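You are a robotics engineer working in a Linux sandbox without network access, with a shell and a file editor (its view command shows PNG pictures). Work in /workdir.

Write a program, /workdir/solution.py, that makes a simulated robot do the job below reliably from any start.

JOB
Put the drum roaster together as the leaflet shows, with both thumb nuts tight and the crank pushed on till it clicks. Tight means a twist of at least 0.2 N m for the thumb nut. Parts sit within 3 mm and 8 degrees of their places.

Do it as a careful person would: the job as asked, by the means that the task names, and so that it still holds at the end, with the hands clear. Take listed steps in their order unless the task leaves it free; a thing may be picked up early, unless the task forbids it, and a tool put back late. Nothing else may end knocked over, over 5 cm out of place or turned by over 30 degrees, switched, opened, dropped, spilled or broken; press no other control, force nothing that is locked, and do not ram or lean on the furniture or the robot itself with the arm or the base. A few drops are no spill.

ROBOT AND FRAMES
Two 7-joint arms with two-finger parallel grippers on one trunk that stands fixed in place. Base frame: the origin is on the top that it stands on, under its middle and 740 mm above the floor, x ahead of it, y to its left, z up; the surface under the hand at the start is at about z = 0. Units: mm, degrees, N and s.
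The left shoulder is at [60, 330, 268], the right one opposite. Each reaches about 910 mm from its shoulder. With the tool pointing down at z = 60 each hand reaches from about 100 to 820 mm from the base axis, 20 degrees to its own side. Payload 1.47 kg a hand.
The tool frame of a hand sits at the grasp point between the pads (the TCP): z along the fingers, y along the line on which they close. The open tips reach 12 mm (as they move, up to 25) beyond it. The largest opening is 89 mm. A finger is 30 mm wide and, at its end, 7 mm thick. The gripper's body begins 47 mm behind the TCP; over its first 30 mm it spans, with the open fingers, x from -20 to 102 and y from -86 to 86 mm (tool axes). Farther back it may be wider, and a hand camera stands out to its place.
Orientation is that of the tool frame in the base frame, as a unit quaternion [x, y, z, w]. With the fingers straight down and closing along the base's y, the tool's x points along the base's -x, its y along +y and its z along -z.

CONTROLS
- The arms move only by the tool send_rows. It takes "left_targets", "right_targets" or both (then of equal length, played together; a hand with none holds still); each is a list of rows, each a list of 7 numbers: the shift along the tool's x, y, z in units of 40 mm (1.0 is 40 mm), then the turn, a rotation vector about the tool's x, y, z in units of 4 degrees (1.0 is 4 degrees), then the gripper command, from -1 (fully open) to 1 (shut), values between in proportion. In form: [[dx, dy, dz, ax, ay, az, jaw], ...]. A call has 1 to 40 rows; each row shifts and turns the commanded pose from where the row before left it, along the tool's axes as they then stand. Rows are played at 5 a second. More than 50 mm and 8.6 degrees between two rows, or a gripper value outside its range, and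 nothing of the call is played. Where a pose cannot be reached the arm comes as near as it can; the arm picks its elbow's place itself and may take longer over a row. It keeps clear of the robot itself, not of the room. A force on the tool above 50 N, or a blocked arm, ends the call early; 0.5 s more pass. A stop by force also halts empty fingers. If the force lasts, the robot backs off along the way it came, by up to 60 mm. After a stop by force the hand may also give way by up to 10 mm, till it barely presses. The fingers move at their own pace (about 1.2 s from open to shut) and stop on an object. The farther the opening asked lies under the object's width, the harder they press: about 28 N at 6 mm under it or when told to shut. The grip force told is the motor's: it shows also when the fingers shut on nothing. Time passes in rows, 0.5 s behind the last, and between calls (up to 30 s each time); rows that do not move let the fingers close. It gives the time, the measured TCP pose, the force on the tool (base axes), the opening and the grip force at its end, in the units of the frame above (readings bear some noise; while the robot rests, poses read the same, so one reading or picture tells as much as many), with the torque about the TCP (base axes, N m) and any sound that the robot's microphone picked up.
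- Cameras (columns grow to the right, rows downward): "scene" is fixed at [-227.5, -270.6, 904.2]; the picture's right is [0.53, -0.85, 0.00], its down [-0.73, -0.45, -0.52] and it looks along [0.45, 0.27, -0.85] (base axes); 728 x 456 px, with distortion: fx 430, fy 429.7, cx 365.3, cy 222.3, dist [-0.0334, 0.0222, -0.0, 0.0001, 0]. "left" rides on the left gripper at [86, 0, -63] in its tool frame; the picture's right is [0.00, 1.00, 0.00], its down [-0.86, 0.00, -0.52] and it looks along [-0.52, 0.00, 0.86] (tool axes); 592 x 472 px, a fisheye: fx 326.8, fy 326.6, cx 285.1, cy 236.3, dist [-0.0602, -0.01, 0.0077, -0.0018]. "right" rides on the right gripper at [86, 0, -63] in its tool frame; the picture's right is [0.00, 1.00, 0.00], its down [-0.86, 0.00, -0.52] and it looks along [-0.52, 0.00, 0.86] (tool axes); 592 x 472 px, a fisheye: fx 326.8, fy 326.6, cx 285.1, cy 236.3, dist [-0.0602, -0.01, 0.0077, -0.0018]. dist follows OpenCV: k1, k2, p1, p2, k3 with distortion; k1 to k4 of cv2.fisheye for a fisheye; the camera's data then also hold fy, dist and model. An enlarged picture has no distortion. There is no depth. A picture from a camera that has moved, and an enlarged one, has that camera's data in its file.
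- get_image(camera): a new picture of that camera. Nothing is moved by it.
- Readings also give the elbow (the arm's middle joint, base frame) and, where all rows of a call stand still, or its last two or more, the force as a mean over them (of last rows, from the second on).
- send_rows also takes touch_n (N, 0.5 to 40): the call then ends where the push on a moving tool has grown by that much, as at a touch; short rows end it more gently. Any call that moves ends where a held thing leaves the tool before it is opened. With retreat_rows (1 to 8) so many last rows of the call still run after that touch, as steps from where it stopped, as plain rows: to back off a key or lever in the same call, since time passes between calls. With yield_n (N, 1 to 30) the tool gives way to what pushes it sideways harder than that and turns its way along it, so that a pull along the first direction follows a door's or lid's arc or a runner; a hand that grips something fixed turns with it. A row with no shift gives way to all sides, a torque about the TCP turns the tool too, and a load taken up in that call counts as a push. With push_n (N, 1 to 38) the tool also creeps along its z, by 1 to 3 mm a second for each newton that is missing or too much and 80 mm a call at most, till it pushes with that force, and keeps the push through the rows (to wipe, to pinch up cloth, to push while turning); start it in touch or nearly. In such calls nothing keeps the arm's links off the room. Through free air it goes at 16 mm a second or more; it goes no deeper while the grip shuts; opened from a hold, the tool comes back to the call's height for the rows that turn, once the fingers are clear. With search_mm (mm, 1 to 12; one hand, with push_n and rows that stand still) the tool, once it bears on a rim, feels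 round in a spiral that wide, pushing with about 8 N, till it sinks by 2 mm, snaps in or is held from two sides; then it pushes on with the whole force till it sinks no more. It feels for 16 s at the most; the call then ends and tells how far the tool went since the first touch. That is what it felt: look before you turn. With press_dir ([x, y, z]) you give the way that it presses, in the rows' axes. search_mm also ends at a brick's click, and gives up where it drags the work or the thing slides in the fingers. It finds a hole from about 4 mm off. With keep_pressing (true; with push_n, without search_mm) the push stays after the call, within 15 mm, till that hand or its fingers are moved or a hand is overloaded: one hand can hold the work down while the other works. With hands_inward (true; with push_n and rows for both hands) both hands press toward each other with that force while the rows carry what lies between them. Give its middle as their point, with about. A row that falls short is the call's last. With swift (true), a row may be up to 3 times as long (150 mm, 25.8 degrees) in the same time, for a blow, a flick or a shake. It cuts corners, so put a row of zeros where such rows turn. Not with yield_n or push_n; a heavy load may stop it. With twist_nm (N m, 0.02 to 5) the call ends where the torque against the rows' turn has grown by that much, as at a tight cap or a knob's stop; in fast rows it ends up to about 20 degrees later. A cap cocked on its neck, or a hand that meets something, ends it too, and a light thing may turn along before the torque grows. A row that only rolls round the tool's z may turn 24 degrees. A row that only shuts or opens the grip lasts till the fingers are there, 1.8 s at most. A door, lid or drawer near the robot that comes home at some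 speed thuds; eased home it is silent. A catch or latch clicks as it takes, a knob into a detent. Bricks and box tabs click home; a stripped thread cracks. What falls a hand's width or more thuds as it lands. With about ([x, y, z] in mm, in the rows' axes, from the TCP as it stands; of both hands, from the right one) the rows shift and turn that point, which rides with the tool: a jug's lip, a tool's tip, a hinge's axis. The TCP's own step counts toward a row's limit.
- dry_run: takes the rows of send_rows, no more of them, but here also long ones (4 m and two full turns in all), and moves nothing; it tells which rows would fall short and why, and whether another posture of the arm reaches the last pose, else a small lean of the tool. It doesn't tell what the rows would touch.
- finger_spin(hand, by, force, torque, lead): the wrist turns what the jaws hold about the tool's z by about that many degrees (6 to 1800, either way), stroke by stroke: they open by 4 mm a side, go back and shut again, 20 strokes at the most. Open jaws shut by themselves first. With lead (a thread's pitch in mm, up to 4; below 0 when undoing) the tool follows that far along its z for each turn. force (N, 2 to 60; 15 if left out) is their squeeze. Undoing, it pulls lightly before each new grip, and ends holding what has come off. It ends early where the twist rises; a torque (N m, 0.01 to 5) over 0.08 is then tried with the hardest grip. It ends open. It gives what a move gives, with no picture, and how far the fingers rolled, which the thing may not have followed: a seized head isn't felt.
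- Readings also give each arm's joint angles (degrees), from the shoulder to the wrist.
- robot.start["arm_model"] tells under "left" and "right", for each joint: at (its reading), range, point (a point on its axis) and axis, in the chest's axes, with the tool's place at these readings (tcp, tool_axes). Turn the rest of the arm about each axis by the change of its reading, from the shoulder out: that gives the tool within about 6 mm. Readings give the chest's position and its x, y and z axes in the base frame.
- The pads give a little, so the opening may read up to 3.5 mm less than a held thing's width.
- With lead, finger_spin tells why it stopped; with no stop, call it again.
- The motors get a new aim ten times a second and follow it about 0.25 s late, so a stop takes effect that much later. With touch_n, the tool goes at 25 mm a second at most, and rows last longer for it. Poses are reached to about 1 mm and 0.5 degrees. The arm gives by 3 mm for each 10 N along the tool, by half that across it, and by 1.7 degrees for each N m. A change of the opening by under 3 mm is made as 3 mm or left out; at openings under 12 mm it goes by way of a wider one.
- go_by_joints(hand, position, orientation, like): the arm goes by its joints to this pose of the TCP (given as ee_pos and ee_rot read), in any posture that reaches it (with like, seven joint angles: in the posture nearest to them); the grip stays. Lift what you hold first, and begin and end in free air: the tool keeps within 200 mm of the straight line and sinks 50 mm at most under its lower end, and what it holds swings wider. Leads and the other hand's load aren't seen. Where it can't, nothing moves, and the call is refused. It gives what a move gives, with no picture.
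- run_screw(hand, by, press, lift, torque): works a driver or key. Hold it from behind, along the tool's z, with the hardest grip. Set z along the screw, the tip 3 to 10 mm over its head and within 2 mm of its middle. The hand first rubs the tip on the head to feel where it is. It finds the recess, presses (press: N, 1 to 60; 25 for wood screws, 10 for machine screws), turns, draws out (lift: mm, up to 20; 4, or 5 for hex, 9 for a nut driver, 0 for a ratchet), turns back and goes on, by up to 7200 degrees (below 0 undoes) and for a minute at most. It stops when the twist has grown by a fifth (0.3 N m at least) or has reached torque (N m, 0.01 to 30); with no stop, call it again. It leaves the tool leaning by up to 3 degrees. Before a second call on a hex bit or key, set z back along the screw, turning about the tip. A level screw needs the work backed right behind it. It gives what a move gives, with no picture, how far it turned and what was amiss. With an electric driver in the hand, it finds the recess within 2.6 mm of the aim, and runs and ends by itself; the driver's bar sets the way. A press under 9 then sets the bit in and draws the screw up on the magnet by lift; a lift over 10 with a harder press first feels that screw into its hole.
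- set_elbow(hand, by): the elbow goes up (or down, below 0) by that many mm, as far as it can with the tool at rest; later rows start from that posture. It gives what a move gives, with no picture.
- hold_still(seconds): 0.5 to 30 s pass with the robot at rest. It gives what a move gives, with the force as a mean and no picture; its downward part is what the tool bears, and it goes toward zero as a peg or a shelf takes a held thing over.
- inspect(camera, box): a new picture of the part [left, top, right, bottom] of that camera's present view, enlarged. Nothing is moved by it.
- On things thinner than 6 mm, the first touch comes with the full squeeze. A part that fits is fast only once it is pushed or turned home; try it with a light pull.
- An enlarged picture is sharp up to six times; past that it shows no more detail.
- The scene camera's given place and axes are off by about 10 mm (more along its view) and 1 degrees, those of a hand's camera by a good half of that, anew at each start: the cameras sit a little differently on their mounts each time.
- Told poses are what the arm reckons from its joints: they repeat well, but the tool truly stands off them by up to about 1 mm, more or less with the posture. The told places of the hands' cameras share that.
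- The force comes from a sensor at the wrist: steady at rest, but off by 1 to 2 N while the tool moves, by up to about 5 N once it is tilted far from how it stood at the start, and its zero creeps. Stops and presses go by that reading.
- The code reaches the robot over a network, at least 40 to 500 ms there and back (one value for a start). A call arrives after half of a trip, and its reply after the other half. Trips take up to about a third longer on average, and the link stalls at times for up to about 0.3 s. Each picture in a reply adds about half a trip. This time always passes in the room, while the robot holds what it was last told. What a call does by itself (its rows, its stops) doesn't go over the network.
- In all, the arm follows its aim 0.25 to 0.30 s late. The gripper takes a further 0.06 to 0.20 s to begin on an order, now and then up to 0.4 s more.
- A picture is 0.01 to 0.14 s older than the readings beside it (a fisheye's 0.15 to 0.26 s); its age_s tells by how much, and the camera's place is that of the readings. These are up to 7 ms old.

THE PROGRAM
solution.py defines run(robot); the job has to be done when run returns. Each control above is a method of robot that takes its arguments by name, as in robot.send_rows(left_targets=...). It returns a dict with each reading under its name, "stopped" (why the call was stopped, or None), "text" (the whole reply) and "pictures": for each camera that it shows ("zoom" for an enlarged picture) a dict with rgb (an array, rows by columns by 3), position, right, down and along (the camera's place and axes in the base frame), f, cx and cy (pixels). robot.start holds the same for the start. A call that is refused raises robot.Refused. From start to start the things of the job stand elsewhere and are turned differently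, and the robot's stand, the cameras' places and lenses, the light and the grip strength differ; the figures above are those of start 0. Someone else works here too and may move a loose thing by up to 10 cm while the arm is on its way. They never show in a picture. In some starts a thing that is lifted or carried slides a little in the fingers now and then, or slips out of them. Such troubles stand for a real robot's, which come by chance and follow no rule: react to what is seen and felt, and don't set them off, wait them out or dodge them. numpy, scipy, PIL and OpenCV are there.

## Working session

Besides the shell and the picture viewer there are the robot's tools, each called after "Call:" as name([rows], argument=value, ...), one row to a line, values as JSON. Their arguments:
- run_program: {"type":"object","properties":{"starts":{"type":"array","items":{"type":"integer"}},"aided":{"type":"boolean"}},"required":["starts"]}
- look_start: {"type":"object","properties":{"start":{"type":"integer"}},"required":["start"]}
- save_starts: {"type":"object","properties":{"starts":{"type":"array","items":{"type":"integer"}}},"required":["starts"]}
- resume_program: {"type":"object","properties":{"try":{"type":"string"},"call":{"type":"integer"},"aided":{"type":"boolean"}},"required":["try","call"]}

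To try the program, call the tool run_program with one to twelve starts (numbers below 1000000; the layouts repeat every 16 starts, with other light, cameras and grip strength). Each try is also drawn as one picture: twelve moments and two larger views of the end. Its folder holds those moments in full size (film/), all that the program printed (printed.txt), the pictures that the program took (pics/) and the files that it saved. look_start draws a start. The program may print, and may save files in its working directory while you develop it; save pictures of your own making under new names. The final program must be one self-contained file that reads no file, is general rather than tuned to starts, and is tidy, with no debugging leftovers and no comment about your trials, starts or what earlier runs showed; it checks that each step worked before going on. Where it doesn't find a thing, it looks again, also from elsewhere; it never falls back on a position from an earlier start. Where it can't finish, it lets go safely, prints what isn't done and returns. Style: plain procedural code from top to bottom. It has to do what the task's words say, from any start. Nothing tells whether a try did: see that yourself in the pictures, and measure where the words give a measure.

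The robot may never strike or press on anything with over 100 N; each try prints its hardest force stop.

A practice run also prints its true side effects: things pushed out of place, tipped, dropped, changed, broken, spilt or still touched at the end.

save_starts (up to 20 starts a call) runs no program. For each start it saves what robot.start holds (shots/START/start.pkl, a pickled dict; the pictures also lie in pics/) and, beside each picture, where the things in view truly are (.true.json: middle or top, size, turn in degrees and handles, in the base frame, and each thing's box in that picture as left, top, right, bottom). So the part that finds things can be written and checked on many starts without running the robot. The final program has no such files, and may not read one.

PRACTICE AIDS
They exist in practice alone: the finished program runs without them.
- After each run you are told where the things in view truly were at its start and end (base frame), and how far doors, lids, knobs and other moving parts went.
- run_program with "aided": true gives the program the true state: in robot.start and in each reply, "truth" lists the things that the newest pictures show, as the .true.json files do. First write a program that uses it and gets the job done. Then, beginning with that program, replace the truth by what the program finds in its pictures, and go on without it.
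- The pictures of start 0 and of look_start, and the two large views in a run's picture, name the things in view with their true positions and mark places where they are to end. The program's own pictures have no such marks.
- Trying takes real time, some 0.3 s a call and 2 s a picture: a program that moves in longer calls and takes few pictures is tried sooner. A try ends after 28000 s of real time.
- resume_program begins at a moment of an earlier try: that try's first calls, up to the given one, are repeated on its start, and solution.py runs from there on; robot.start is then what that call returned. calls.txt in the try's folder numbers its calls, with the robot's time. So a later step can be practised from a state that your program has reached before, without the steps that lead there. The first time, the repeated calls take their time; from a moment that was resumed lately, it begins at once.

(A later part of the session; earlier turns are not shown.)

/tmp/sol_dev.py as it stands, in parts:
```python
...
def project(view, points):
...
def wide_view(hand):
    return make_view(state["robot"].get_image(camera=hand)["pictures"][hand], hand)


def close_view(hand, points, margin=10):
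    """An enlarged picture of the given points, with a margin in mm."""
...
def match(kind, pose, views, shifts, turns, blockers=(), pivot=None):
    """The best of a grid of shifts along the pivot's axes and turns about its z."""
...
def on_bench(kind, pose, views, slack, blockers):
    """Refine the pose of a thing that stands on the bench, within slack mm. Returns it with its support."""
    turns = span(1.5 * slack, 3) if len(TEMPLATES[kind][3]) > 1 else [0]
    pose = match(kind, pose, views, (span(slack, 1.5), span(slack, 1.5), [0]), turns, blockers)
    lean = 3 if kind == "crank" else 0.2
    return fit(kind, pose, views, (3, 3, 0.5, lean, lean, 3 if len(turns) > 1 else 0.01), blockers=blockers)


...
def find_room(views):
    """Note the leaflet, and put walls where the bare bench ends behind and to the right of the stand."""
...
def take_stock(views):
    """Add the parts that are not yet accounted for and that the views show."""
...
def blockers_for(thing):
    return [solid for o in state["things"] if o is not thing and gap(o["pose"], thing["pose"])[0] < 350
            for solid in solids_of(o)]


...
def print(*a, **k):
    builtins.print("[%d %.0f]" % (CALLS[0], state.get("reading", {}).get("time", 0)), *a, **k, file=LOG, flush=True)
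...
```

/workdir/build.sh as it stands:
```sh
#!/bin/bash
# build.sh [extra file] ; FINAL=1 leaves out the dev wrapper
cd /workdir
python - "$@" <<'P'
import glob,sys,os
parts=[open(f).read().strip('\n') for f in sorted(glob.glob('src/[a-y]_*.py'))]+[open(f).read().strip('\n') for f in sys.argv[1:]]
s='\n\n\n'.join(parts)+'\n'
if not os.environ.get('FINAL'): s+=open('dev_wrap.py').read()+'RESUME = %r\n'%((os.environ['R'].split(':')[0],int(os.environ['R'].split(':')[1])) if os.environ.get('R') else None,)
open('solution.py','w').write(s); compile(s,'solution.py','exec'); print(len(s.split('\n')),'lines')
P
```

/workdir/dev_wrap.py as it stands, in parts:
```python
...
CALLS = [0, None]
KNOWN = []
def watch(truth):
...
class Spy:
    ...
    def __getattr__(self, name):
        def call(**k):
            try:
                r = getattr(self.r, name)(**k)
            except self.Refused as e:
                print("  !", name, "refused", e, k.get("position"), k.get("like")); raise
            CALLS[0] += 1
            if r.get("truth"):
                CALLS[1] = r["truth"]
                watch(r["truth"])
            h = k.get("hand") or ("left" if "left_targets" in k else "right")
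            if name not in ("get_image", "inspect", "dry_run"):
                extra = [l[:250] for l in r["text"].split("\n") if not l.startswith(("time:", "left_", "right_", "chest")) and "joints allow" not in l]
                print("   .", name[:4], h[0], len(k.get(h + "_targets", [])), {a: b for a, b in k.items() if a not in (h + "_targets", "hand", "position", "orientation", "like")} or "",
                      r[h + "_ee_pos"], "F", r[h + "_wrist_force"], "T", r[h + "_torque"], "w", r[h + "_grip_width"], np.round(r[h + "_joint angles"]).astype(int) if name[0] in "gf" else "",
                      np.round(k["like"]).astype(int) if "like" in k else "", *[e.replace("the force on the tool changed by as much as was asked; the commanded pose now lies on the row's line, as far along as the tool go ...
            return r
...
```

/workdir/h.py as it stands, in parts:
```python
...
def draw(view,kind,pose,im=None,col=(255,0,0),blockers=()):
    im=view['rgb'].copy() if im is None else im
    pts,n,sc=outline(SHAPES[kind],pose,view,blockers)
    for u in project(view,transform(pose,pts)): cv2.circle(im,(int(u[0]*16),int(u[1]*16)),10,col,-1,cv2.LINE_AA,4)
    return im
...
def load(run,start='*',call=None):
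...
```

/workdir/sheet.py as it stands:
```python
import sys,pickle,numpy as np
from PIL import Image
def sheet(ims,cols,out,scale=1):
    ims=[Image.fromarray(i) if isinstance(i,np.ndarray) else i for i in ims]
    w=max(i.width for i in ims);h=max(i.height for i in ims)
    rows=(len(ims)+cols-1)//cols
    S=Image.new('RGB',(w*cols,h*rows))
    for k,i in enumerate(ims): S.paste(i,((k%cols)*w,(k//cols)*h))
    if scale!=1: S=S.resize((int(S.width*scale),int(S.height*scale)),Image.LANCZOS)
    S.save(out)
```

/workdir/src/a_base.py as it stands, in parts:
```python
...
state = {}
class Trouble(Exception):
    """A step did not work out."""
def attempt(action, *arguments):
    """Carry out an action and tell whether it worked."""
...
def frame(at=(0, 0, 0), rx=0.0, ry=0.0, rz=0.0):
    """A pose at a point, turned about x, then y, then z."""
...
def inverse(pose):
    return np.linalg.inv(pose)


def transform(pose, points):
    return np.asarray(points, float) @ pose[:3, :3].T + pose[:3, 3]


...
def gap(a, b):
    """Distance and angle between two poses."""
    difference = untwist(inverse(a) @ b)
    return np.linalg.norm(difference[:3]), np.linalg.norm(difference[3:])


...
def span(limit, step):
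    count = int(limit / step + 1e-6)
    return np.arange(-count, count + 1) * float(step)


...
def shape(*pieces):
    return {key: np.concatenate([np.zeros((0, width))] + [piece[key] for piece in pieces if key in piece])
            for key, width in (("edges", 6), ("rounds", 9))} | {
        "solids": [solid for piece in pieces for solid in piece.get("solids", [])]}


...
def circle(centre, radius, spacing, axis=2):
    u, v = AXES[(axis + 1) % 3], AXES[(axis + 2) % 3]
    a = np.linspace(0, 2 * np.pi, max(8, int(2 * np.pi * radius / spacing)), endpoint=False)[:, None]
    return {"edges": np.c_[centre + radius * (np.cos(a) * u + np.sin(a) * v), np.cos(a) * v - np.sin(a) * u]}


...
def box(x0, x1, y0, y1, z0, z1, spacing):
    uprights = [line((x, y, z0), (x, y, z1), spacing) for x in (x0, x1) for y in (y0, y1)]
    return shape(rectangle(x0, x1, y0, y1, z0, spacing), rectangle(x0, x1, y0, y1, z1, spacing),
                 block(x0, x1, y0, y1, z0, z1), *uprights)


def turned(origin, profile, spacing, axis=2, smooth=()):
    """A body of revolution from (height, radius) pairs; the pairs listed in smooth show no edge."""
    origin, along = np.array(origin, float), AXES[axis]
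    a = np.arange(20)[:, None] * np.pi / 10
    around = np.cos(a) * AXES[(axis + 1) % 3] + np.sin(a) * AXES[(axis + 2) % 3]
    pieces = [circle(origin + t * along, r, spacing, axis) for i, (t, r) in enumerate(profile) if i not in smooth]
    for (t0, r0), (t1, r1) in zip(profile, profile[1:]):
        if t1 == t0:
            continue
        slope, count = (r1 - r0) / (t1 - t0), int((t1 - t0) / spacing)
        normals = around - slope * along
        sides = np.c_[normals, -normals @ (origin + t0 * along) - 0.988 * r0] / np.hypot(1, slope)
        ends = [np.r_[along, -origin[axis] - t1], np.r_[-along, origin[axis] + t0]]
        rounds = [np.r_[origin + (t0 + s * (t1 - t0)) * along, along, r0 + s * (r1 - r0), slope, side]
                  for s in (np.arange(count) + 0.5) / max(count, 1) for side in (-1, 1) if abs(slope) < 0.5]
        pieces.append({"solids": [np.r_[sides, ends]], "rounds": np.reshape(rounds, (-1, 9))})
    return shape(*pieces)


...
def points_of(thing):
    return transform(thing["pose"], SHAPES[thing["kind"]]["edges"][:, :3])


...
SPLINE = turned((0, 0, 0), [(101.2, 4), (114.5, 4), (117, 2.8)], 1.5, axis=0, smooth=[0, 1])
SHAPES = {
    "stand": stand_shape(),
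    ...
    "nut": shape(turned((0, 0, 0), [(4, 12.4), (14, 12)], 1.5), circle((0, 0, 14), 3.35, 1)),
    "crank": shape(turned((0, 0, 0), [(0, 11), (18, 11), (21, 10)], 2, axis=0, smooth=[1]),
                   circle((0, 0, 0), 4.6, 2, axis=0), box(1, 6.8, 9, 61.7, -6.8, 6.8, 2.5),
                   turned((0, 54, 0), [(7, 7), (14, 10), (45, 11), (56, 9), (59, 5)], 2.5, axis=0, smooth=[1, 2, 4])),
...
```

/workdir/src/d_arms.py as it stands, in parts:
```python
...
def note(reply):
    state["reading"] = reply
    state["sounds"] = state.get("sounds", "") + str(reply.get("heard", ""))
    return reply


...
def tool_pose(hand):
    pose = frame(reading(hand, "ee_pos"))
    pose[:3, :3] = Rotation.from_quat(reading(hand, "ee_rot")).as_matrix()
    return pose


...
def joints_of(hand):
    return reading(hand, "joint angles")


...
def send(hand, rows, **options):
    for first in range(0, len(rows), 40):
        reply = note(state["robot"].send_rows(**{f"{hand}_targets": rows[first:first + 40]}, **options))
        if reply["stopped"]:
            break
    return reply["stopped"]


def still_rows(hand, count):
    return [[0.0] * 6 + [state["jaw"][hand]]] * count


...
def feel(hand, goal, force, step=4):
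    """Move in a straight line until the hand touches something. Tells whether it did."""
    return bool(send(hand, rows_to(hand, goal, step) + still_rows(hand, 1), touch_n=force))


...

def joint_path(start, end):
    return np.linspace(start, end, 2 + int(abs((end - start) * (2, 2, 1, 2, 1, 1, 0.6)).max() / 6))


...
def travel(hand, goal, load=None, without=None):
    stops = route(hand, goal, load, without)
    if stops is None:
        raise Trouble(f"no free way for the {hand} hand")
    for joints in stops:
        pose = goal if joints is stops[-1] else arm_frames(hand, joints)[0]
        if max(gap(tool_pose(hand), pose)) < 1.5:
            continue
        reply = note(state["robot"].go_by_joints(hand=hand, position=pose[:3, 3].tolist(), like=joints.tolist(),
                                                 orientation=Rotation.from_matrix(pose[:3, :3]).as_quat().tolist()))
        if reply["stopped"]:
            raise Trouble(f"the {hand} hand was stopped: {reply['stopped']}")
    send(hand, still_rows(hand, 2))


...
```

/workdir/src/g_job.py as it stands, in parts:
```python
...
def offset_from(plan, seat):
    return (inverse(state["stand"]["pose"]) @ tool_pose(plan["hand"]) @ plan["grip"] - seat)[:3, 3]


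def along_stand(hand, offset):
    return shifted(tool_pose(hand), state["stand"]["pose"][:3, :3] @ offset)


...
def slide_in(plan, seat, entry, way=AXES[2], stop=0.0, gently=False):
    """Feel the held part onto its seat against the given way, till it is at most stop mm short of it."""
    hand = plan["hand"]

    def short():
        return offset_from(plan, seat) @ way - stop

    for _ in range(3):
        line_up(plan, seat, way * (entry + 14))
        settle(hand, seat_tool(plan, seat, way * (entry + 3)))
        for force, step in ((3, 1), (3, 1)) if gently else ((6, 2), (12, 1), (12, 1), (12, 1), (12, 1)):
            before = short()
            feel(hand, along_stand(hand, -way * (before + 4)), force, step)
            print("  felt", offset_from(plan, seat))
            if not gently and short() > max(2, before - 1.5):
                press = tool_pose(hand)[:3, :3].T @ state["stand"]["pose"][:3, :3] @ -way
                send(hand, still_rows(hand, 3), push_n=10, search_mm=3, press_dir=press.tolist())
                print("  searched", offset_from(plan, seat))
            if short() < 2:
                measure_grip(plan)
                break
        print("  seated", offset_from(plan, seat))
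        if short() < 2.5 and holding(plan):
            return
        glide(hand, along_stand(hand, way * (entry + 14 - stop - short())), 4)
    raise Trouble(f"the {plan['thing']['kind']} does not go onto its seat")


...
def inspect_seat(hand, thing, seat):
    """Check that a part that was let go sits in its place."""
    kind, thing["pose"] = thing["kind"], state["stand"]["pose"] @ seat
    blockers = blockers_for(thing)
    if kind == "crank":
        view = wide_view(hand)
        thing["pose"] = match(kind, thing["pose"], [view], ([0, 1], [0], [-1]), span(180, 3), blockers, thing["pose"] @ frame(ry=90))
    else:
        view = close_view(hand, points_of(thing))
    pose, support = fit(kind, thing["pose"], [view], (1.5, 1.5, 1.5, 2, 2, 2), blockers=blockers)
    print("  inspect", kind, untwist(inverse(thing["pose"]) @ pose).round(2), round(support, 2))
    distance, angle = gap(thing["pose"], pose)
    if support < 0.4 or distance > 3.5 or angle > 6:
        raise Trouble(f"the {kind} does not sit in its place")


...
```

Call:
resume_program(try="014_start16", call=327)

```text
start 16: the program ran to its end; ended at 537 s after 6 calls; force stops 0; side effects: none; picture: runs/016_start16/film.png
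truly, at the start (base frame, mm): chaff pan middle [160.0, 42.0, 9.0], turned 153.0 degrees; spirit burner middle [248.0, 265.0, 21.0], turned 89.0 degrees; flame ring middle [62.0, -173.0, 9.0], turned 135.0 degrees; wind screen middle [265.0, 147.0, 48.0], turned 87.0 degrees; roasting drum middle [322.0, -201.0, 52.0], turned -96.0 degrees; bearing cap middle [476.0, 43.0, 7.0], turned 68.0 degrees; bearing cap middle [214.0, 364.0, 7.0], turned 22.0 degrees; thumb nut middle [461.0, 375.0, 7.0], turned -46.0 degrees; thumb nut middle [113.0, 129.0, 7.0], turned 17.0 degrees; roaster crank middle [352.0, -153.0, 11.0], turned 27.0 degrees; leaflet middle [620.0, -22.0, 133.0], turned -96.0 degrees; drum rest middle [313.0, -200.0, 6.0], turned -96.0 degrees; mill crank middle [427.0, 476.0, 15.0], turned -6.0 degrees; wooden crank grip middle [306.0, 489.0, 19.0], turned -96.0 degrees
truly, at the end (base frame, mm): chaff pan middle [350.0, -3.0, 15.0], turned -96.0 degrees; spirit burner middle [349.0, -3.0, 30.0], turned -108.0 degrees; flame ring middle [350.0, -3.0, 51.0], turned 80.0 degrees; wind screen middle [393.0, -7.0, 54.0], turned -96.0 degrees; roasting drum middle [349.0, -11.0, 125.0], turned 174.0 degrees; bearing cap middle [358.0, 82.0, 132.0], turned 84.0 degrees; bearing cap middle [340.0, -88.0, 132.0], turned -96.0 degrees; thumb nut middle [461.0, 375.0, 7.0], turned -46.0 degrees; thumb nut middle [113.0, 129.0, 7.0], turned 17.0 degrees; roaster crank middle [352.0, -153.0, 11.0], turned 27.0 degrees; drum rest middle [313.0, -200.0, 6.0], turned -96.0 degrees; leaflet middle [620.0, -22.0, 133.0], turned -96.0 degrees
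528.4 [341.0, -87.9, 148.0] [-0.666, 0.746, 0.005, -0.009] [-13.7, 9.2, 10.5] [0.07, 0.05, 0.04] ['the left tool went since the first touch: [0.5, 0.1, -1.4]']
530.2 [341.0, -88.0, 148.0] [-0.666, 0.746, 0.005, -0.01] [-13.7, 9.4, 10.3] [0.03, 0.02, 0.03] []
532.0 [341.0, -88.1, 148.0] [-0.666, 0.746, 0.005, -0.01] [-13.7, 9.2, 10.2] [0.03, 0.03, 0.03] []
533.8 [340.8, -88.1, 148.0] [-0.665, 0.747, 0.005, -0.01] [0.4, 0.3, -0.4] [-0.04, 0.04, -0.01] []
535.0 [343.8, -88.6, 156.2] [-0.666, 0.745, 0.01, -0.011] [-7.2, 0.9, -2.3] [0.02, 0.12, 0.0] []
536.2 [348.8, -88.5, 172.9] [-0.668, 0.744, 0.005, -0.01] [0.1, 0.1, -0.6] [-0.01, 0.01, 0.0] []
537.4 [349.2, -88.3, 187.4] [-0.668, 0.744, 0.005, -0.009] [0.3, -0.3, -0.5] [0.04, 0.04, 0.0] []
```

```bash
cd /workdir && cat > solution.py <<'E'
import numpy as np
def run(robot):
    def p(r):
        print(r["time"],r["left_ee_pos"],r["left_ee_rot"],r["left_wrist_force"],r["left_joint angles"],[l for l in r["text"].split("\n") if not l.startswith(("time","left_","right_","chest","left joints"))]); return r
    r=p(robot.start)
    print(robot.dry_run(left_targets=[[0]*6+[1]])["text"][:600])
    try:
        p(robot.go_by_joints(hand="left",position=r["left_ee_pos"],orientation=r["left_ee_rot"],like=r["left_joint angles"]))
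    except robot.Refused as e: print(e)
    jaw=1-58.8/44.5
    p(robot.send_rows(left_targets=[[0]*6+[jaw]]*3))
    for i in range(3):
        p(robot.send_rows(left_targets=[[0,0,-14/40,0,0,0,jaw]]+[[0]*6+[jaw]]*2))
E
```

```text
(no output)
```

Call:
resume_program(try="014_start16", call=327)

```text
start 16: the program ran to its end; ended at 534 s after 6 calls; force stops 0; side effects: none; picture: runs/017_start16/film.png
truly, at the start (base frame, mm): chaff pan middle [160.0, 42.0, 9.0], turned 153.0 degrees; spirit burner middle [248.0, 265.0, 21.0], turned 89.0 degrees; flame ring middle [62.0, -173.0, 9.0], turned 135.0 degrees; wind screen middle [265.0, 147.0, 48.0], turned 87.0 degrees; roasting drum middle [322.0, -201.0, 52.0], turned -96.0 degrees; bearing cap middle [476.0, 43.0, 7.0], turned 68.0 degrees; bearing cap middle [214.0, 364.0, 7.0], turned 22.0 degrees; thumb nut middle [461.0, 375.0, 7.0], turned -46.0 degrees; thumb nut middle [113.0, 129.0, 7.0], turned 17.0 degrees; roaster crank middle [352.0, -153.0, 11.0], turned 27.0 degrees; leaflet middle [620.0, -22.0, 133.0], turned -96.0 degrees; drum rest middle [313.0, -200.0, 6.0], turned -96.0 degrees; mill crank middle [427.0, 476.0, 15.0], turned -6.0 degrees; wooden crank grip middle [306.0, 489.0, 19.0], turned -96.0 degrees
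truly, at the end (base frame, mm): chaff pan middle [350.0, -3.0, 15.0], turned -96.0 degrees; spirit burner middle [349.0, -3.0, 30.0], turned -108.0 degrees; flame ring middle [350.0, -3.0, 51.0], turned 80.0 degrees; wind screen middle [393.0, -7.0, 54.0], turned -96.0 degrees; roasting drum middle [349.0, -11.0, 125.0], turned 174.0 degrees; bearing cap middle [358.0, 82.0, 132.0], turned 84.0 degrees; bearing cap middle [341.0, -88.0, 132.0], turned -96.0 degrees; thumb nut middle [461.0, 375.0, 7.0], turned -46.0 degrees; thumb nut middle [113.0, 129.0, 7.0], turned 17.0 degrees; roaster crank middle [352.0, -153.0, 11.0], turned 27.0 degrees; drum rest middle [313.0, -200.0, 6.0], turned -96.0 degrees; leaflet middle [620.0, -22.0, 133.0], turned -96.0 degrees
528.4 [341.0, -87.9, 148.0] [-0.666, 0.746, 0.005, -0.009] [-13.7, 9.2, 10.5] [45.6, 12.0, 10.6, 115.9, -1.4, 52.7, -39.7] ['the left tool went since the first touch: [0.5, 0.1, -1.4]']
every row is in reach
529.3 [340.9, -87.9, 148.0] [-0.665, 0.747, 0.005, -0.01] [-1.2, -0.3, -0.2] [45.6, 12.0, 10.6, 116.0, -1.3, 52.7, -39.9] []
530.7 [341.8, -87.4, 148.3] [-0.665, 0.747, 0.005, -0.01] [0.3, -0.2, -0.4] [45.6, 12.0, 10.5, 116.0, -1.3, 52.7, -40.0] []
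531.9 [341.8, -87.7, 161.4] [-0.665, 0.747, 0.005, -0.01] [0.2, 0.1, -0.4] [45.4, 11.0, 10.7, 114.9, -1.1, 54.8, -40.1] []
533.1 [341.7, -88.0, 176.0] [-0.665, 0.747, 0.005, -0.009] [0.1, 0.2, -0.4] [45.3, 9.9, 10.8, 113.7, -0.9, 56.9, -40.2] []
534.3 [342.7, -87.2, 189.6] [-0.665, 0.747, 0.005, -0.009] [0.3, 0.2, -0.5] [45.1, 9.1, 10.9, 112.5, -0.7, 59.0, -40.5] []
```

```bash
cd /workdir && python - <<'E'
import re
def sub(f,a,b):
    s=open(f).read(); assert s.count(a)==1,(f,a,s.count(a)); open(f,'w').write(s.replace(a,b))
sub('src/a_base.py','''SHAPES = {''','''HUB = shape(turned((0, 0, 0), [(0, 11), (18, 11), (21, 10)], 2, axis=0, smooth=[1]), circle((0, 0, 0), 4.6, 2, axis=0))
SHAPES = {''')
sub('src/a_base.py','''    "crank": shape(turned((0, 0, 0), [(0, 11), (18, 11), (21, 10)], 2, axis=0, smooth=[1]),
                   circle((0, 0, 0), 4.6, 2, axis=0), box(1, 6.8, 9, 61.7, -6.8, 6.8, 2.5),''','''    "hub": HUB,
    "crank": shape(HUB, box(1, 6.8, 9, 61.7, -6.8, 6.8, 2.5),''')
sub('src/d_arms.py','''def joint_path(start, end):''','''def go_to(hand, pose, joints):
    reply = note(state["robot"].go_by_joints(hand=hand, position=pose[:3, 3].tolist(), like=joints.tolist(),
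                                             orientation=Rotation.from_matrix(pose[:3, :3]).as_quat().tolist()))
    if reply["stopped"]:
        raise Trouble(f"the {hand} hand was stopped: {reply['stopped']}")


def relax(hand):
    """Make the arm aim at the pose that it is in, so that it presses on nothing."""
    attempt(go_to, hand, tool_pose(hand), joints_of(hand))


def joint_path(start, end):''')
sub('src/d_arms.py','''        if max(gap(tool_pose(hand), pose)) < 1.5:
            continue
        reply = note(state["robot"].go_by_joints(hand=hand, position=pose[:3, 3].tolist(), like=joints.tolist(),
                                                 orientation=Rotation.from_matrix(pose[:3, :3]).as_quat().tolist()))
        if reply["stopped"]:
            raise Trouble(f"the {hand} hand was stopped: {reply['stopped']}")
''','''        if max(gap(tool_pose(hand), pose)) > 1.5:
            go_to(hand, pose, joints)
''')
sub('src/g_job.py','''        for force, step in ((3, 1), (3, 1)) if gently else ((6, 2), (12, 1), (12, 1), (12, 1), (12, 1)):
            before = short()
            feel(hand, along_stand(hand, -way * (before + 4)), force, step)
            print("  felt", offset_from(plan, seat))
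            if not gently and short() > max(2, before - 1.5):
                press = tool_pose(hand)[:3, :3].T @ state["stand"]["pose"][:3, :3] @ -way
                send(hand, still_rows(hand, 3), push_n=10, search_mm=3, press_dir=press.tolist())
''','''        before = [np.inf]
        for force, step in [(3, 1)] * 2 if gently else [(6, 2)] + [(12, 1)] * 7:
            before.append(short())
            feel(hand, along_stand(hand, -way * (short() + 4)), force, step)
            print("  felt", offset_from(plan, seat))
            if not gently and short() > max(2, before[-2] - 1.5):
                press = tool_pose(hand)[:3, :3].T @ state["stand"]["pose"][:3, :3] @ -way
                send(hand, still_rows(hand, 3), push_n=10, search_mm=3, press_dir=press.tolist())
                relax(hand)
''')
sub('src/g_job.py','''    blockers = blockers_for(thing)
    if kind == "crank":
        view = wide_view(hand)
        thing["pose"] = match(kind, thing["pose"], [view], ([0, 1], [0], [-1]), span(180, 3), blockers, thing["pose"] @ frame(ry=90))
    else:
        view = close_view(hand, points_of(thing))
    pose, support = fit(kind, thing["pose"], [view], (1.5, 1.5, 1.5, 2, 2, 2), blockers=blockers)
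''','''    form = "hub" if kind == "crank" else kind
    view = close_view(hand, points_of(thing | {"kind": form}))
    pose, support = fit(form, thing["pose"], [view], (1.5, 1.5, 1.5, 2, 2, 2), blockers=blockers_for(thing))
''')
sub('src/g_job.py','tries=6','tries=4')
sub('dev_wrap.py','''            continue
        if not any(''','''            rel = np.r_[transform(inverse(tool_pose(plan["hand"])), c), t["tilt"]]
            if np.linalg.norm(rel[:3]) < 110 and (HELD.get("plan") is not plan or abs(rel - HELD["rel"]).max() > 3.2) and not any(np.linalg.norm(c - p) < 2.5 for n, p, k in KNOWN):
                print("HELD" if HELD.get("plan") is plan else "  held", t["name"], rel.round(1), c)
                HELD.update(plan=plan, rel=rel)
            continue
        if not any(''')
sub('dev_wrap.py','KNOWN = []','KNOWN, HELD = [], {}')
sub('dev_wrap.py','''                watch(r["truth"])''','''                if "left_ee_pos" in r:
                    state["reading"] = r
                watch(r["truth"])''')
sub('dev_wrap.py','''("time:", "left_", "right_", "chest")''','''("time:", "left_", "right_", "chest", "head pan")''')
E
./build.sh
```

```text
1602 lines
```

Call:
run_program(starts=[2,3,5,6,9,13,15,17,20,23], aided=true)

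```text
start 2: the simulator could not run this start; take another

start 3: the simulator could not run this start; take another

start 5: the simulator could not run this start; take another

start 6: the program ran to its end; ended at 623 s after 285 calls; force stops 0; side effects: none; picture: runs/018_start6/film.png
truly, at the start (base frame, mm): chaff pan middle [169.0, -3.0, 9.0], turned 69.0 degrees; spirit burner middle [260.0, 270.0, 21.0], turned -179.0 degrees; flame ring middle [249.0, -455.0, 9.0], turned 132.0 degrees; wind screen middle [331.0, 101.0, 48.0], turned -179.0 degrees; roasting drum middle [390.0, -273.0, 52.0], turned -102.0 degrees; bearing cap middle [488.0, 26.0, 7.0], turned -74.0 degrees; bearing cap middle [460.0, 104.0, 7.0], turned -118.0 degrees; thumb nut middle [326.0, 169.0, 7.0], turned -68.0 degrees; thumb nut middle [199.0, -202.0, 7.0], turned -30.0 degrees; roaster crank middle [193.0, -283.0, 11.0], turned 17.0 degrees; drum rest middle [382.0, -271.0, 6.0], turned -102.0 degrees; leaflet middle [642.0, -44.0, 133.0], turned -88.0 degrees
truly, at the end (base frame, mm): chaff pan middle [166.0, -105.0, 9.0], turned -7.0 degrees; spirit burner middle [260.0, 270.0, 21.0], turned -179.0 degrees; flame ring middle [249.0, -455.0, 9.0], turned 132.0 degrees; wind screen middle [331.0, 101.0, 48.0], turned -179.0 degrees; roasting drum middle [390.0, -273.0, 52.0], turned -102.0 degrees; bearing cap middle [488.0, 26.0, 7.0], turned -74.0 degrees; bearing cap middle [460.0, 104.0, 7.0], turned -118.0 degrees; thumb nut middle [326.0, 169.0, 7.0], turned -68.0 degrees; thumb nut middle [199.0, -202.0, 7.0], turned -30.0 degrees; roaster crank middle [193.0, -283.0, 11.0], turned 17.0 degrees; burr spindle middle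 [411.0, 523.0, 67.0], turned -87.0 degrees; grounds drawer middle [268.0, 505.0, 22.0], turned -87.0 degrees; drilled block middle [411.0, 523.0, 10.0], turned -87.0 degrees; leaflet middle [601.0, 694.0, 133.0], turned -87.0 degrees; wooden crank grip middle [248.0, 409.0, 19.0], turned -87.0 degrees; mill crank middle [369.0, 416.0, 15.0], turned 3.0 degrees

start 9: the simulator could not run this start; take another

start 13: the program did not end by itself; ended at 87 s after 64 calls; force stops 0; side effects: none; picture: runs/018_start13/film.png
truly, at the start (base frame, mm): chaff pan middle [151.0, 54.0, 9.0], turned -91.0 degrees; spirit burner middle [411.0, 146.0, 21.0], turned -77.0 degrees; flame ring middle [86.0, -181.0, 9.0], turned 65.0 degrees; wind screen middle [459.0, 343.0, 48.0], turned -159.0 degrees; roasting drum middle [331.0, -159.0, 52.0], turned -102.0 degrees; bearing cap middle [169.0, 227.0, 7.0], turned 60.0 degrees; bearing cap middle [323.0, 240.0, 7.0], turned -11.0 degrees; thumb nut middle [411.0, 252.0, 7.0], turned -50.0 degrees; thumb nut middle [366.0, 364.0, 7.0], turned -166.0 degrees; roaster crank middle [176.0, -305.0, 11.0], turned 133.0 degrees; drum rest middle [323.0, -158.0, 6.0], turned -102.0 degrees; leaflet middle [602.0, 4.0, 133.0], turned -91.0 degrees; mill crank middle [414.0, 500.0, 15.0], turned -5.0 degrees; wooden crank grip middle [292.0, 510.0, 19.0], turned -95.0 degrees
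truly, at the end (base frame, mm): chaff pan middle [151.0, 54.0, 9.0], turned -91.0 degrees; spirit burner middle [411.0, 146.0, 21.0], turned -77.0 degrees; flame ring middle [86.0, -181.0, 9.0], turned 65.0 degrees; wind screen middle [459.0, 343.0, 48.0], turned -159.0 degrees; roasting drum middle [331.0, -159.0, 52.0], turned -102.0 degrees; bearing cap middle [169.0, 227.0, 7.0], turned 60.0 degrees; bearing cap middle [323.0, 240.0, 7.0], turned -11.0 degrees; thumb nut middle [411.0, 252.0, 7.0], turned -50.0 degrees; thumb nut middle [366.0, 364.0, 7.0], turned -166.0 degrees; roaster crank middle [176.0, -305.0, 11.0], turned 133.0 degrees; wooden crank grip middle [292.0, 510.0, 19.0], turned -95.0 degrees; mill crank middle [414.0, 500.0, 15.0], turned -5.0 degrees; grounds drawer middle [326.0, 602.0, 22.0], turned -95.0 degrees; burr spindle middle [470.0, 600.0, 67.0], turned -95.0 degrees; drilled block middle [470.0, 600.0, 10.0], turned -95.0 degrees

start 15: the simulator could not run this start; take another

start 17: the simulator could not run this start; take another

start 20: the program ran to its end; ended at 221 s after 124 calls; force stops 0; side effects: none; picture: runs/018_start20/film.png
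truly, at the start (base frame, mm): chaff pan middle [157.0, 159.0, 9.0], turned -65.0 degrees; spirit burner middle [232.0, -60.0, 21.0], turned -119.0 degrees; flame ring middle [101.0, -227.0, 9.0], turned -16.0 degrees; wind screen middle [419.0, 192.0, 48.0], turned 56.0 degrees; roasting drum middle [305.0, -311.0, 52.0], turned -97.0 degrees; bearing cap middle [141.0, -20.0, 7.0], turned -36.0 degrees; bearing cap middle [322.0, 35.0, 7.0], turned 162.0 degrees; thumb nut middle [186.0, -214.0, 7.0], turned -136.0 degrees; thumb nut middle [163.0, -98.0, 7.0], turned -21.0 degrees; roaster crank middle [11.0, -191.0, 11.0], turned 106.0 degrees; drum rest middle [297.0, -310.0, 6.0], turned -97.0 degrees; leaflet middle [573.0, -134.0, 133.0], turned -100.0 degrees
truly, at the end (base frame, mm): chaff pan middle [314.0, -121.0, 15.0], turned 83.0 degrees; spirit burner middle [315.0, -121.0, 30.0], turned 64.0 degrees; flame ring middle [101.0, -227.0, 9.0], turned -16.0 degrees; wind screen middle [419.0, 192.0, 48.0], turned 56.0 degrees; roasting drum middle [305.0, -311.0, 52.0], turned -97.0 degrees; bearing cap middle [141.0, -20.0, 7.0], turned -36.0 degrees; bearing cap middle [322.0, 35.0, 7.0], turned 162.0 degrees; thumb nut middle [186.0, -214.0, 7.0], turned -136.0 degrees; thumb nut middle [163.0, -98.0, 7.0], turned -21.0 degrees; roaster crank middle [11.0, -191.0, 11.0], turned 106.0 degrees; grounds drawer middle [316.0, 463.0, 22.0], turned -97.0 degrees; burr spindle middle [460.0, 456.0, 67.0], turned -97.0 degrees; ring burr middle [332.0, 763.0, 13.0], turned -97.0 degrees; drilled block middle [460.0, 456.0, 10.0], turned -97.0 degrees; mill hopper middle [470.0, 787.0, 28.0], turned -97.0 degrees; wooden crank grip middle [279.0, 372.0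, 19.0], turned -97.0 degrees

start 23: the simulator could not run this start; take another
```

```bash
cd /workdir; free -m; df -h /workdir /tmp | cat; nproc; ls runs | grep 018; for s in 6 13 20; do echo == $s; cat runs/018_start$s/printed.txt | tail -8 | cut -c1-200; grep -v '  \. ' runs/018_start$s/log.txt | tail -22 | cut -c1-170; done
```

```text
               total        used        free      shared  buff/cache   available
Mem:            3984         368        3555          13         281        3616
Swap:              0           0           0
Filesystem      Size  Used Avail Use% Mounted on
/dev/vda        252G  3.3G   78G   4% /
/dev/vda        252G  3.3G   78G   4% /
2
018_start13
018_start15
018_start17
018_start2
018_start20
018_start23
018_start3
018_start5
018_start6
018_start9
== 6
[184 384]   sight pan [ 0.41 -0.98  0.54  0.05  0.01 -0.01] 0.38
[184 384] Trouble: the pan is not where it was.
[184 384] SNAP
[200 418]     pan [ 166.8 -106.5   -0.3    0.1   -0.   173.2] 1.64 0.29
[203 425]     pan [ 167.  -104.8   -0.1    0.1    0.   173. ] 1.64 0.27
[213 450]     pan [ 167.  -104.9    0.     0.1    0.1  172.9] 1.62 0.28
[219 465]     pan [ 167.  -104.9    0.     0.1    0.1  172.9] 1.62 0.28
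[228 486]     pan [ 167.  -104.9    0.     0.1    0.1  172.9] 1.63 0.28
[240 512]     pan [ 167.  -104.9    0.     0.1    0.1  172.9] 1.63 0.28
[240 512]     pan [ 167.  -104.9    0.     0.1    0.1  172.9] 1.63 0.28
[246 529]     pan [ 167.  -104.9    0.     0.1    0.1  172.9] 1.63 0.28
[254 548]     pan [ 167.  -104.9    0.     0.1    0.1  172.9] 1.62 0.28
[254 548] Trouble: the pan is nowhere to be seen.
[254 548] SNAP
[263 570]     pan [ 166.3 -105.8    0.4   -0.     0.1  173.1] 1.65 0.32
[263 570] pan left 50 12 False
[267 580]   sight pan [-0.38 -0.57 -0.38  0.01  0.01 -0.09] 0.38
[267 580] Trouble: the pan is not where it was.
[267 580] SNAP
[282 613]     pan [ 166.4 -105.8    0.5   -0.     0.1  173.1] 1.64 0.33
[282 613] Not done: pan, burner, ring, screen, drum, cap, cap, nut, nut, crank
[285 623] SNAP
== 13
[0 0] stand [0.66, 0.24, 0.12, 0.59, 0.18, 0.16]
[0 0] walls 660.0 405.0 leaflet [512.96  10.02] -91.0 0.8768065571784973
[7 12] right cal 50 [349.71  19.47  17.62  -0.04  -0.52 -94.52] 0.81
[11 17] right cal 60 [342.93  19.77  17.7   -0.27  -0.6  -94.79] 0.73
[15 21] right cal 140 [346.83  18.41  18.22  -0.61   0.17 -94.67] 0.78
[19 27] right cal 215 [343.05  16.36  17.73  -0.22   0.49 -94.54] 0.81
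[23 31] right cal 300 [345.29  17.72  18.22   0.47  -0.04 -94.69] 0.79
[23 31] right mount [ -3.16  -2.32  11.07   0.27   0.34   0.41 346.01  18.31   6.5  -94.93] worst 2.2
[39 54] left cal 50 [348.87  23.4   -7.01   0.42   0.26 -94.25] 0.79
[43 59] left cal 60 [354.73  25.47  -2.47   0.19  -0.09 -94.07] 0.75
[47 63] left cal 140 [340.21  26.33  -5.03  -0.13   0.28 -94.13] 0.79
[51 69] left cal 215 [339.89  14.49  -7.    -0.62  -0.03 -94.17] 0.78
[55 73] left cal 300 [347.39   9.06  -4.71  -0.06  -0.24 -94.09] 0.78
[55 73] left mount [ -1.95  -2.52 -13.29   0.17  -0.45   0.58 345.31  18.41   6.18 -94.81] worst 1.9
[64 86] walls 635.0 390.0 leaflet [507.31   4.41] -91.0 0.9332129955291748
[64 86]     drum [ 323.  -158.3   51.2    0.     0.   -12.2] 0.68 0.45
[64 86]     drum [158.5  43.3  51.9   0.   -0.  114.6] 0.47 0.06
== 20
[112 193]   stand [-0.23 -0.23 -0.02 -0.   -0.   -0.  ] 0.72
[114 197]   grip burner [ 0.13 -0.23  0.11  0.06 -0.   -0.05] 0.82 [ 0.2 -0.3  0.1  0.1 -0.  -0. ] 0.82
[114 197]   stand [-0.32 -0.44  0.06  0.   -0.    0.01] 0.81
[116 203]   felt [0.16 0.94 0.31]
[117 203]   grip burner [-0.01  0.1   0.06  0.01 -0.   -0.18] 0.8 [ 0.1  0.1  0.1  0.  -0.  -0.3] 0.8
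[117 203]   seated [0.22 0.89 0.21]
[118 206] TRUTH spirit burner [315.0, -121.0, 30.0] 64.0 0
[120 209]   inspect burner [ 0.44  1.12 -0.61  0.13  0.04  0.  ] 0.88
[120 209] SNAP
[120 209] Trouble: there is no room to grasp the ring.
[120 209] SNAP
[120 209] SNAP
[120 209] Trouble: there is no room to grasp the ring.
[120 209] SNAP
[120 209] SNAP
[120 209] Trouble: there is no room to grasp the ring.
[120 209] SNAP
[120 209] SNAP
[120 209] Trouble: there is no room to grasp the ring.
[120 209] SNAP
[120 209] Not done: ring, screen, drum, cap, cap, nut, nut, crank
[124 221] SNAP
```

```bash
cd /workdir && dmesg 2>/dev/null | grep -i 'killed process' | tail -8 | cut -c1-200; for s in 2 3 5 9 15 17 23; do tail -1 runs/018_start$s/log.txt 2>&1| cut -c1-120; done; grep -v '  \. ' runs/018_start6/log.txt | sed -n 15,60p | cut -c1-150
```

```text
[64 73]     pan [ 146.6 -150.2   -0.2    0.1    0.2  131. ] 1.67 0.39
[64 71]     drum [169.9 -20.6  52.    0.    0.  -95.6] 0.47 0.07
[64 72]     pan [172.3 -83.4  -0.4  -0.    0.   27.3] 1.69 0.38
[64 67]     screen [ 43.7 157.8  -1.1   0.2   0.1 137.5] 1.25 0.47
[64 73]     burner [163.9 237.1  -0.5   0.   -0.    0. ] 1.41 0.51
[64 90]     drum [  92.4 -317.7   51.9    0.    -0.   104.8] 0.47 0.11
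[63 84]     drum [ 217.  -195.9   52.     0.     0.   -69.7] 0.47 0.06
[65 104] walls 635.0 390.0 leaflet [548.16 -46.06] -88.0 0.8943036794662476
[65 104]     drum [ 382.2 -270.3   51.8   -0.    -0.1  -13. ] 0.64 0.37
[65 104]     drum [-52.1 183.9  52.1  -0.   -0.  -54.8] 0.51 0.1
[65 104]     drum [175.9 -16.3  51.9   0.    0.  -93.8] 0.46 0.05
[65 104]     screen [ 330.7  101.2   -0.7    0.2   -0.2 -179.3] 1.46 0.63
[65 104]     screen [ 571.3  396.    -0.1   -0.    -0.  -176.5] 1.02 0.3
[65 104]     pan [168.9  -3.7  -0.4   0.1   0.   68.6] 1.67 0.43
[65 104]     burner [261.4 270.4  -0.1  -0.   -0.    0. ] 1.23 0.58
[65 104]     crank [ 159.6 -262.    10.4   -5.4   -1.8  -73. ] 0.59 0.58
[65 104]     crank [ 172.2 -330.2   11.     1.1    0.1   25.1] 0.39 0.16
[65 104]     crank [ 187.8 -205.3   11.    -6.3    1.4 -159.5] 0.38 0.22
[65 104]     cap [488.1  26.4  -0.   -0.1   0.  105.8] 1.62 0.55
[65 104]     cap [459.8 104.1   0.1   0.   -0.   62.4] 1.55 0.57
[65 104]     nut [ 199.5 -201.6    0.    -0.     0.     0. ] 1.79 0.56
[65 104]     nut [326.7 169.8  -0.6  -0.    0.    0. ] 1.67 0.58
[65 104]     ring [ 249.7 -453.7    0.    -0.    -0.     0. ] 1.09 0.51
[65 104] SNAP
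[65 104] pan left 50 14 False
[71 115]   sight pan [ 0.31  0.08  0.01  0.02  0.02 -0.01] 0.64
[73 120]   sight pan [ 0.11 -0.29  0.39  0.05  0.01  0.07] 0.57
[76 127]   held chaff pan [-0.6 -0.7 19.1  0. ] [169.  -2.  16.]
[78 130]   grip pan [-0.03  0.56  0.07 -0.07 -0.17  0.06] 0.67 [-0.1  0.6  0.1 -0.1 -0.2  0.1] 0.67
[79 135] Trouble: the left hand was stopped: stopped (left hand): the held thing left the tool; the commanded pose is now the measured one.
[79 135] SNAP
[80 137] TRUTH chaff pan [166.0, -105.0, 9.0] -7.0 180
[91 160]     pan [ 165.9 -104.5    0.5    0.1    0.1  173.3] 1.7 0.31
[91 160] SNAP
[91 160] pan left 50 15 False
[98 179]   sight pan [ 0.92 -1.04 -0.57  0.03 -0.03 -0.11] 0.37
[98 179] Trouble: the pan is not where it was.
[98 179] SNAP
[112 209]     pan [ 166.6 -106.4   -0.2    0.     0.   173.1] 1.65 0.29
[115 215]     pan [ 167.1 -105.    -0.3    0.2    0.   173. ] 1.65 0.26
[125 241]     pan [ 167.2 -105.1   -0.1    0.2    0.1  173. ] 1.62 0.27
[131 256]     pan [ 167.2 -105.1   -0.1    0.2    0.1  173. ] 1.62 0.27
[140 276]     pan [ 167.2 -105.1   -0.1    0.2    0.1  173. ] 1.62 0.27
[152 303]     pan [ 167.2 -105.1   -0.1    0.2    0.1  173. ] 1.62 0.27
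[152 303]     pan [ 167.2 -105.1   -0.1    0.2    0.1  173. ] 1.62 0.27
[158 320]     pan [ 167.2 -105.1   -0.1    0.2    0.1  173. ] 1.62 0.27
[166 339]     pan [ 167.2 -105.1   -0.1    0.2    0.1  173. ] 1.61 0.27
[166 339] Trouble: the pan is nowhere to be seen.
[166 339] SNAP
[175 363]     pan [ 166.8 -106.    -0.3    0.1    0.   173.1] 1.66 0.3
[175 363] pan right 50 12 False
[184 384]   sight pan [ 0.41 -0.98  0.54  0.05  0.01 -0.01] 0.38
[184 384] Trouble: the pan is not where it was.
```

```bash
cd /workdir && python - <<'E'
exec(open('h.py').read())
V=load(18,6)
ims=[]
pan=[t for t in state['things'] if t['kind']=='pan'][0]
for v in V:
    if v['call'] in (184,267):
        p,s=on_bench('pan',pan['pose'],[v],6,[])
        print(s)
        ims+=[v['rgb'],draw(v,'pan',p)]
    if v['call'] in (263,):
        u=project(v,pan['pose'][:3,3]).astype(int)
        for im in (v['rgb'],draw(v,'pan',pan['pose'])):
            ims.append(cv2.resize(im[max(0,u[1]-74):u[1]+74,max(0,u[0]-74):u[0]+74],(592,592),interpolation=cv2.INTER_CUBIC))
sheet(ims,3,'v/a.png',0.8)
E
```

```text
0.3781183758757247
0.38027390299925756
```

View /workdir/v/a.png

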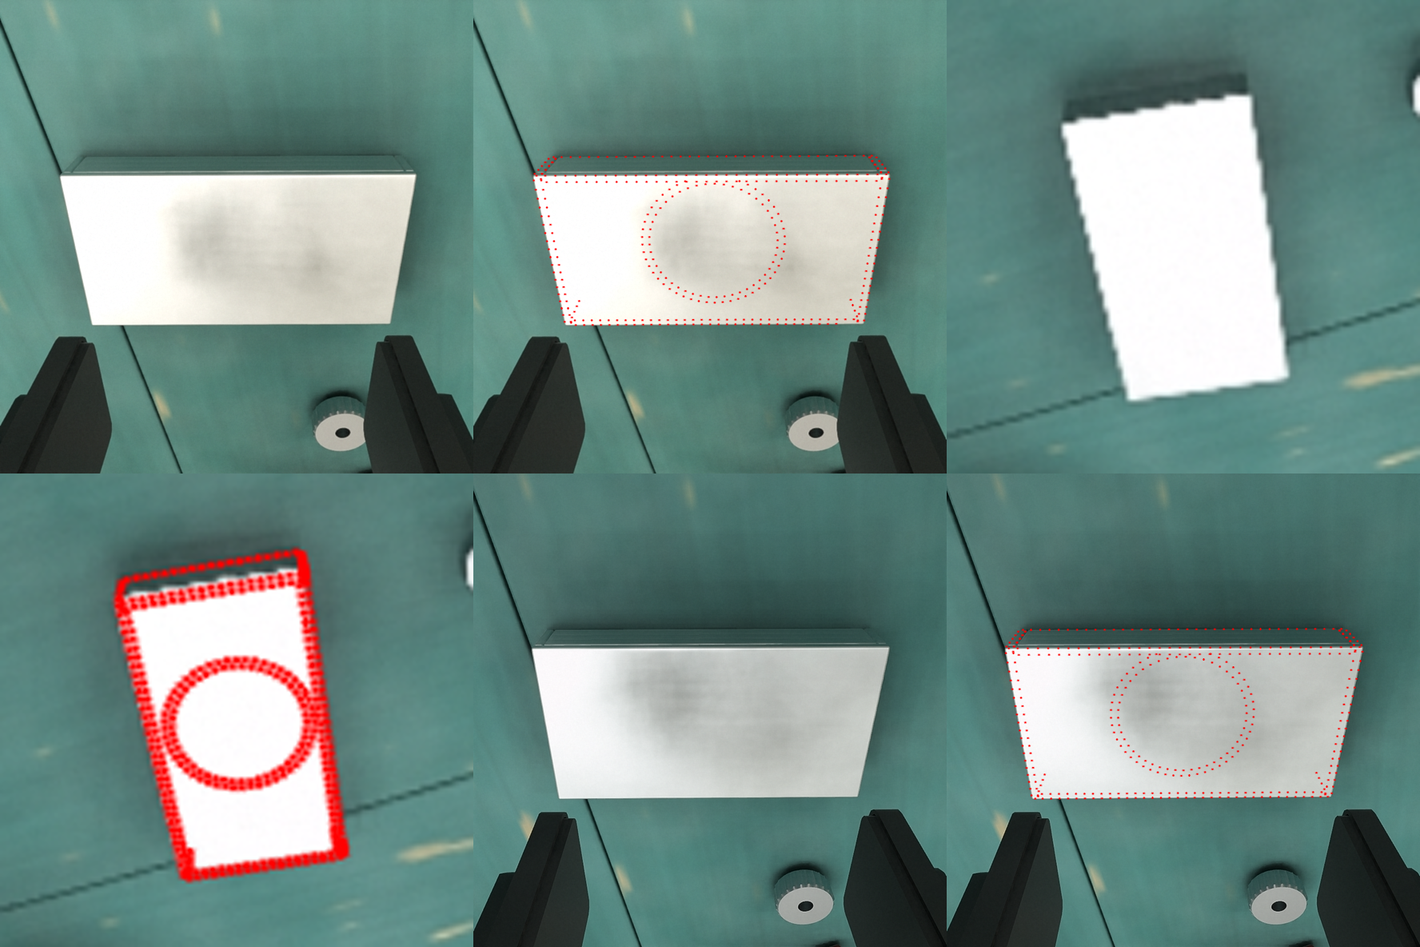

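```bash
cd /workdir && awk -F'[][ ]' '$2>=74 && $2<=82' runs/018_start6/log.txt | cut -c1-260; python - <<'E'
import resource
exec(open('h.py').read())
m=lambda s: print(s,resource.getrusage(0).ru_maxrss//1024,'MB',round(time.process_time(),1))
m('import')
V=load(18,20,call=70)
m('load')
state['things']=state['things'][:1]
find_room(state['views']); m('room')
take_stock(state['views']); m('stock')
E
```

```text
[74 123]    . send l 6 {'touch_n': 6} [169.2, -3.1, 27.4] F [-0.2, 0.2, -0.3] T [-0.04, -0.04, 0.0] w 61.9  
[75 125]    . send l 3  [169.2, -3.2, 27.6] F [-0.5, 0.0, 0.1] T [0.04, -0.06, 0.01] w 49.1  
[76 127]   held chaff pan [-0.6 -0.7 19.1  0. ] [169.  -2.  16.]
[76 127]    . send l 4  [169.3, -3.0, 35.1] F [-0.6, 0.6, -1.1] T [-0.1, -0.1, -0.01] w 49.1  
[77 130]    . send l 7  [168.3, -3.7, 97.9] F [-0.4, 0.1, -1.0] T [-0.01, -0.07, 0.0] w 49.1  
[78 130]   grip pan [-0.03  0.56  0.07 -0.07 -0.17  0.06] 0.67 [-0.1  0.6  0.1 -0.1 -0.2  0.1] 0.67
[79 135]    . go_b l 0  [306.5, -69.9, 214.7] F [0.4, 0.6, 0.2] T [-0.08, 0.02, 0.0] w 18.1 [ 61   1  -2 118   0  61 -69] [  52    6    0  103    0   71 -125] heard: thud stopped (left hand): the held thing left the tool; the commanded pose is now the measured
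[79 135] Trouble: the left hand was stopped: stopped (left hand): the held thing left the tool; the commanded pose is now the measured one.
[79 135] SNAP
[80 137] TRUTH chaff pan [166.0, -105.0, 9.0] -7.0 180
[80 137]    . send l 5  [304.5, -69.8, 213.1] F [-0.2, -0.1, 0.0] T [0.0, -0.03, 0.0] w 0.0  
[81 139]    . send l 3  [304.5, -69.8, 213.0] F [0.0, 0.2, 0.0] T [-0.02, -0.01, 0.01] w 4.0  
[82 142]    . go_b l 0  [494.0, 277.2, 308.8] F [-0.1, 0.0, -0.1] T [-0.01, -0.02, 0.0] w 4.0 [  9  -8  -2 112   0  76 -34] [  8  -8  -1 113   0  76 -34]
import 94 MB 0.4
load 138 MB 0.6
walls 640.0 390.0 leaflet [ 480.48 -119.27] -100.0 0.9308741092681885
room 438 MB 3.0
    drum [ 296.1 -311.2   51.9    0.     0.    -7.7] 0.68 0.35
    screen [419.7 191.8  -0.5  -0.   -0.1  55.7] 1.29 0.59
    pan [158.  158.1  -0.5   0.1   0.1 115.5] 1.63 0.42
    burner [232.  -60.3   0.3   0.   -0.    0. ] 1.41 0.5
    crank [ -10.9 -224.5   11.    -0.9   -0.5   15.1] 0.47 0.56
    crank [  49.1 -217.2   11.    -0.9    1.   114.1] 0.45 0.18
    crank [  16.  -162.5   10.9    3.7    1.1 -166.2] 0.36 0.28
    crank [ -67.2 -175.6   10.8   -4.     2.6  -84.9] 0.33 0.18
    cap [140.6 -20.4  -0.9   0.1  -0.  143.5] 1.43 0.68
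    cap [322.3  34.4  -0.   -0.   -0.  162.6] 1.25 0.55
    nut [ 185.6 -215.    -0.5    0.     0.    -0. ] 1.8 0.6
    nut [162.5 -98.4   0.4  -0.   -0.   -0. ] 1.76 0.65
    ring [ 100.2 -227.    -0.3    0.     0.     0. ] 1.02 0.49
stock 539 MB 22.9
```

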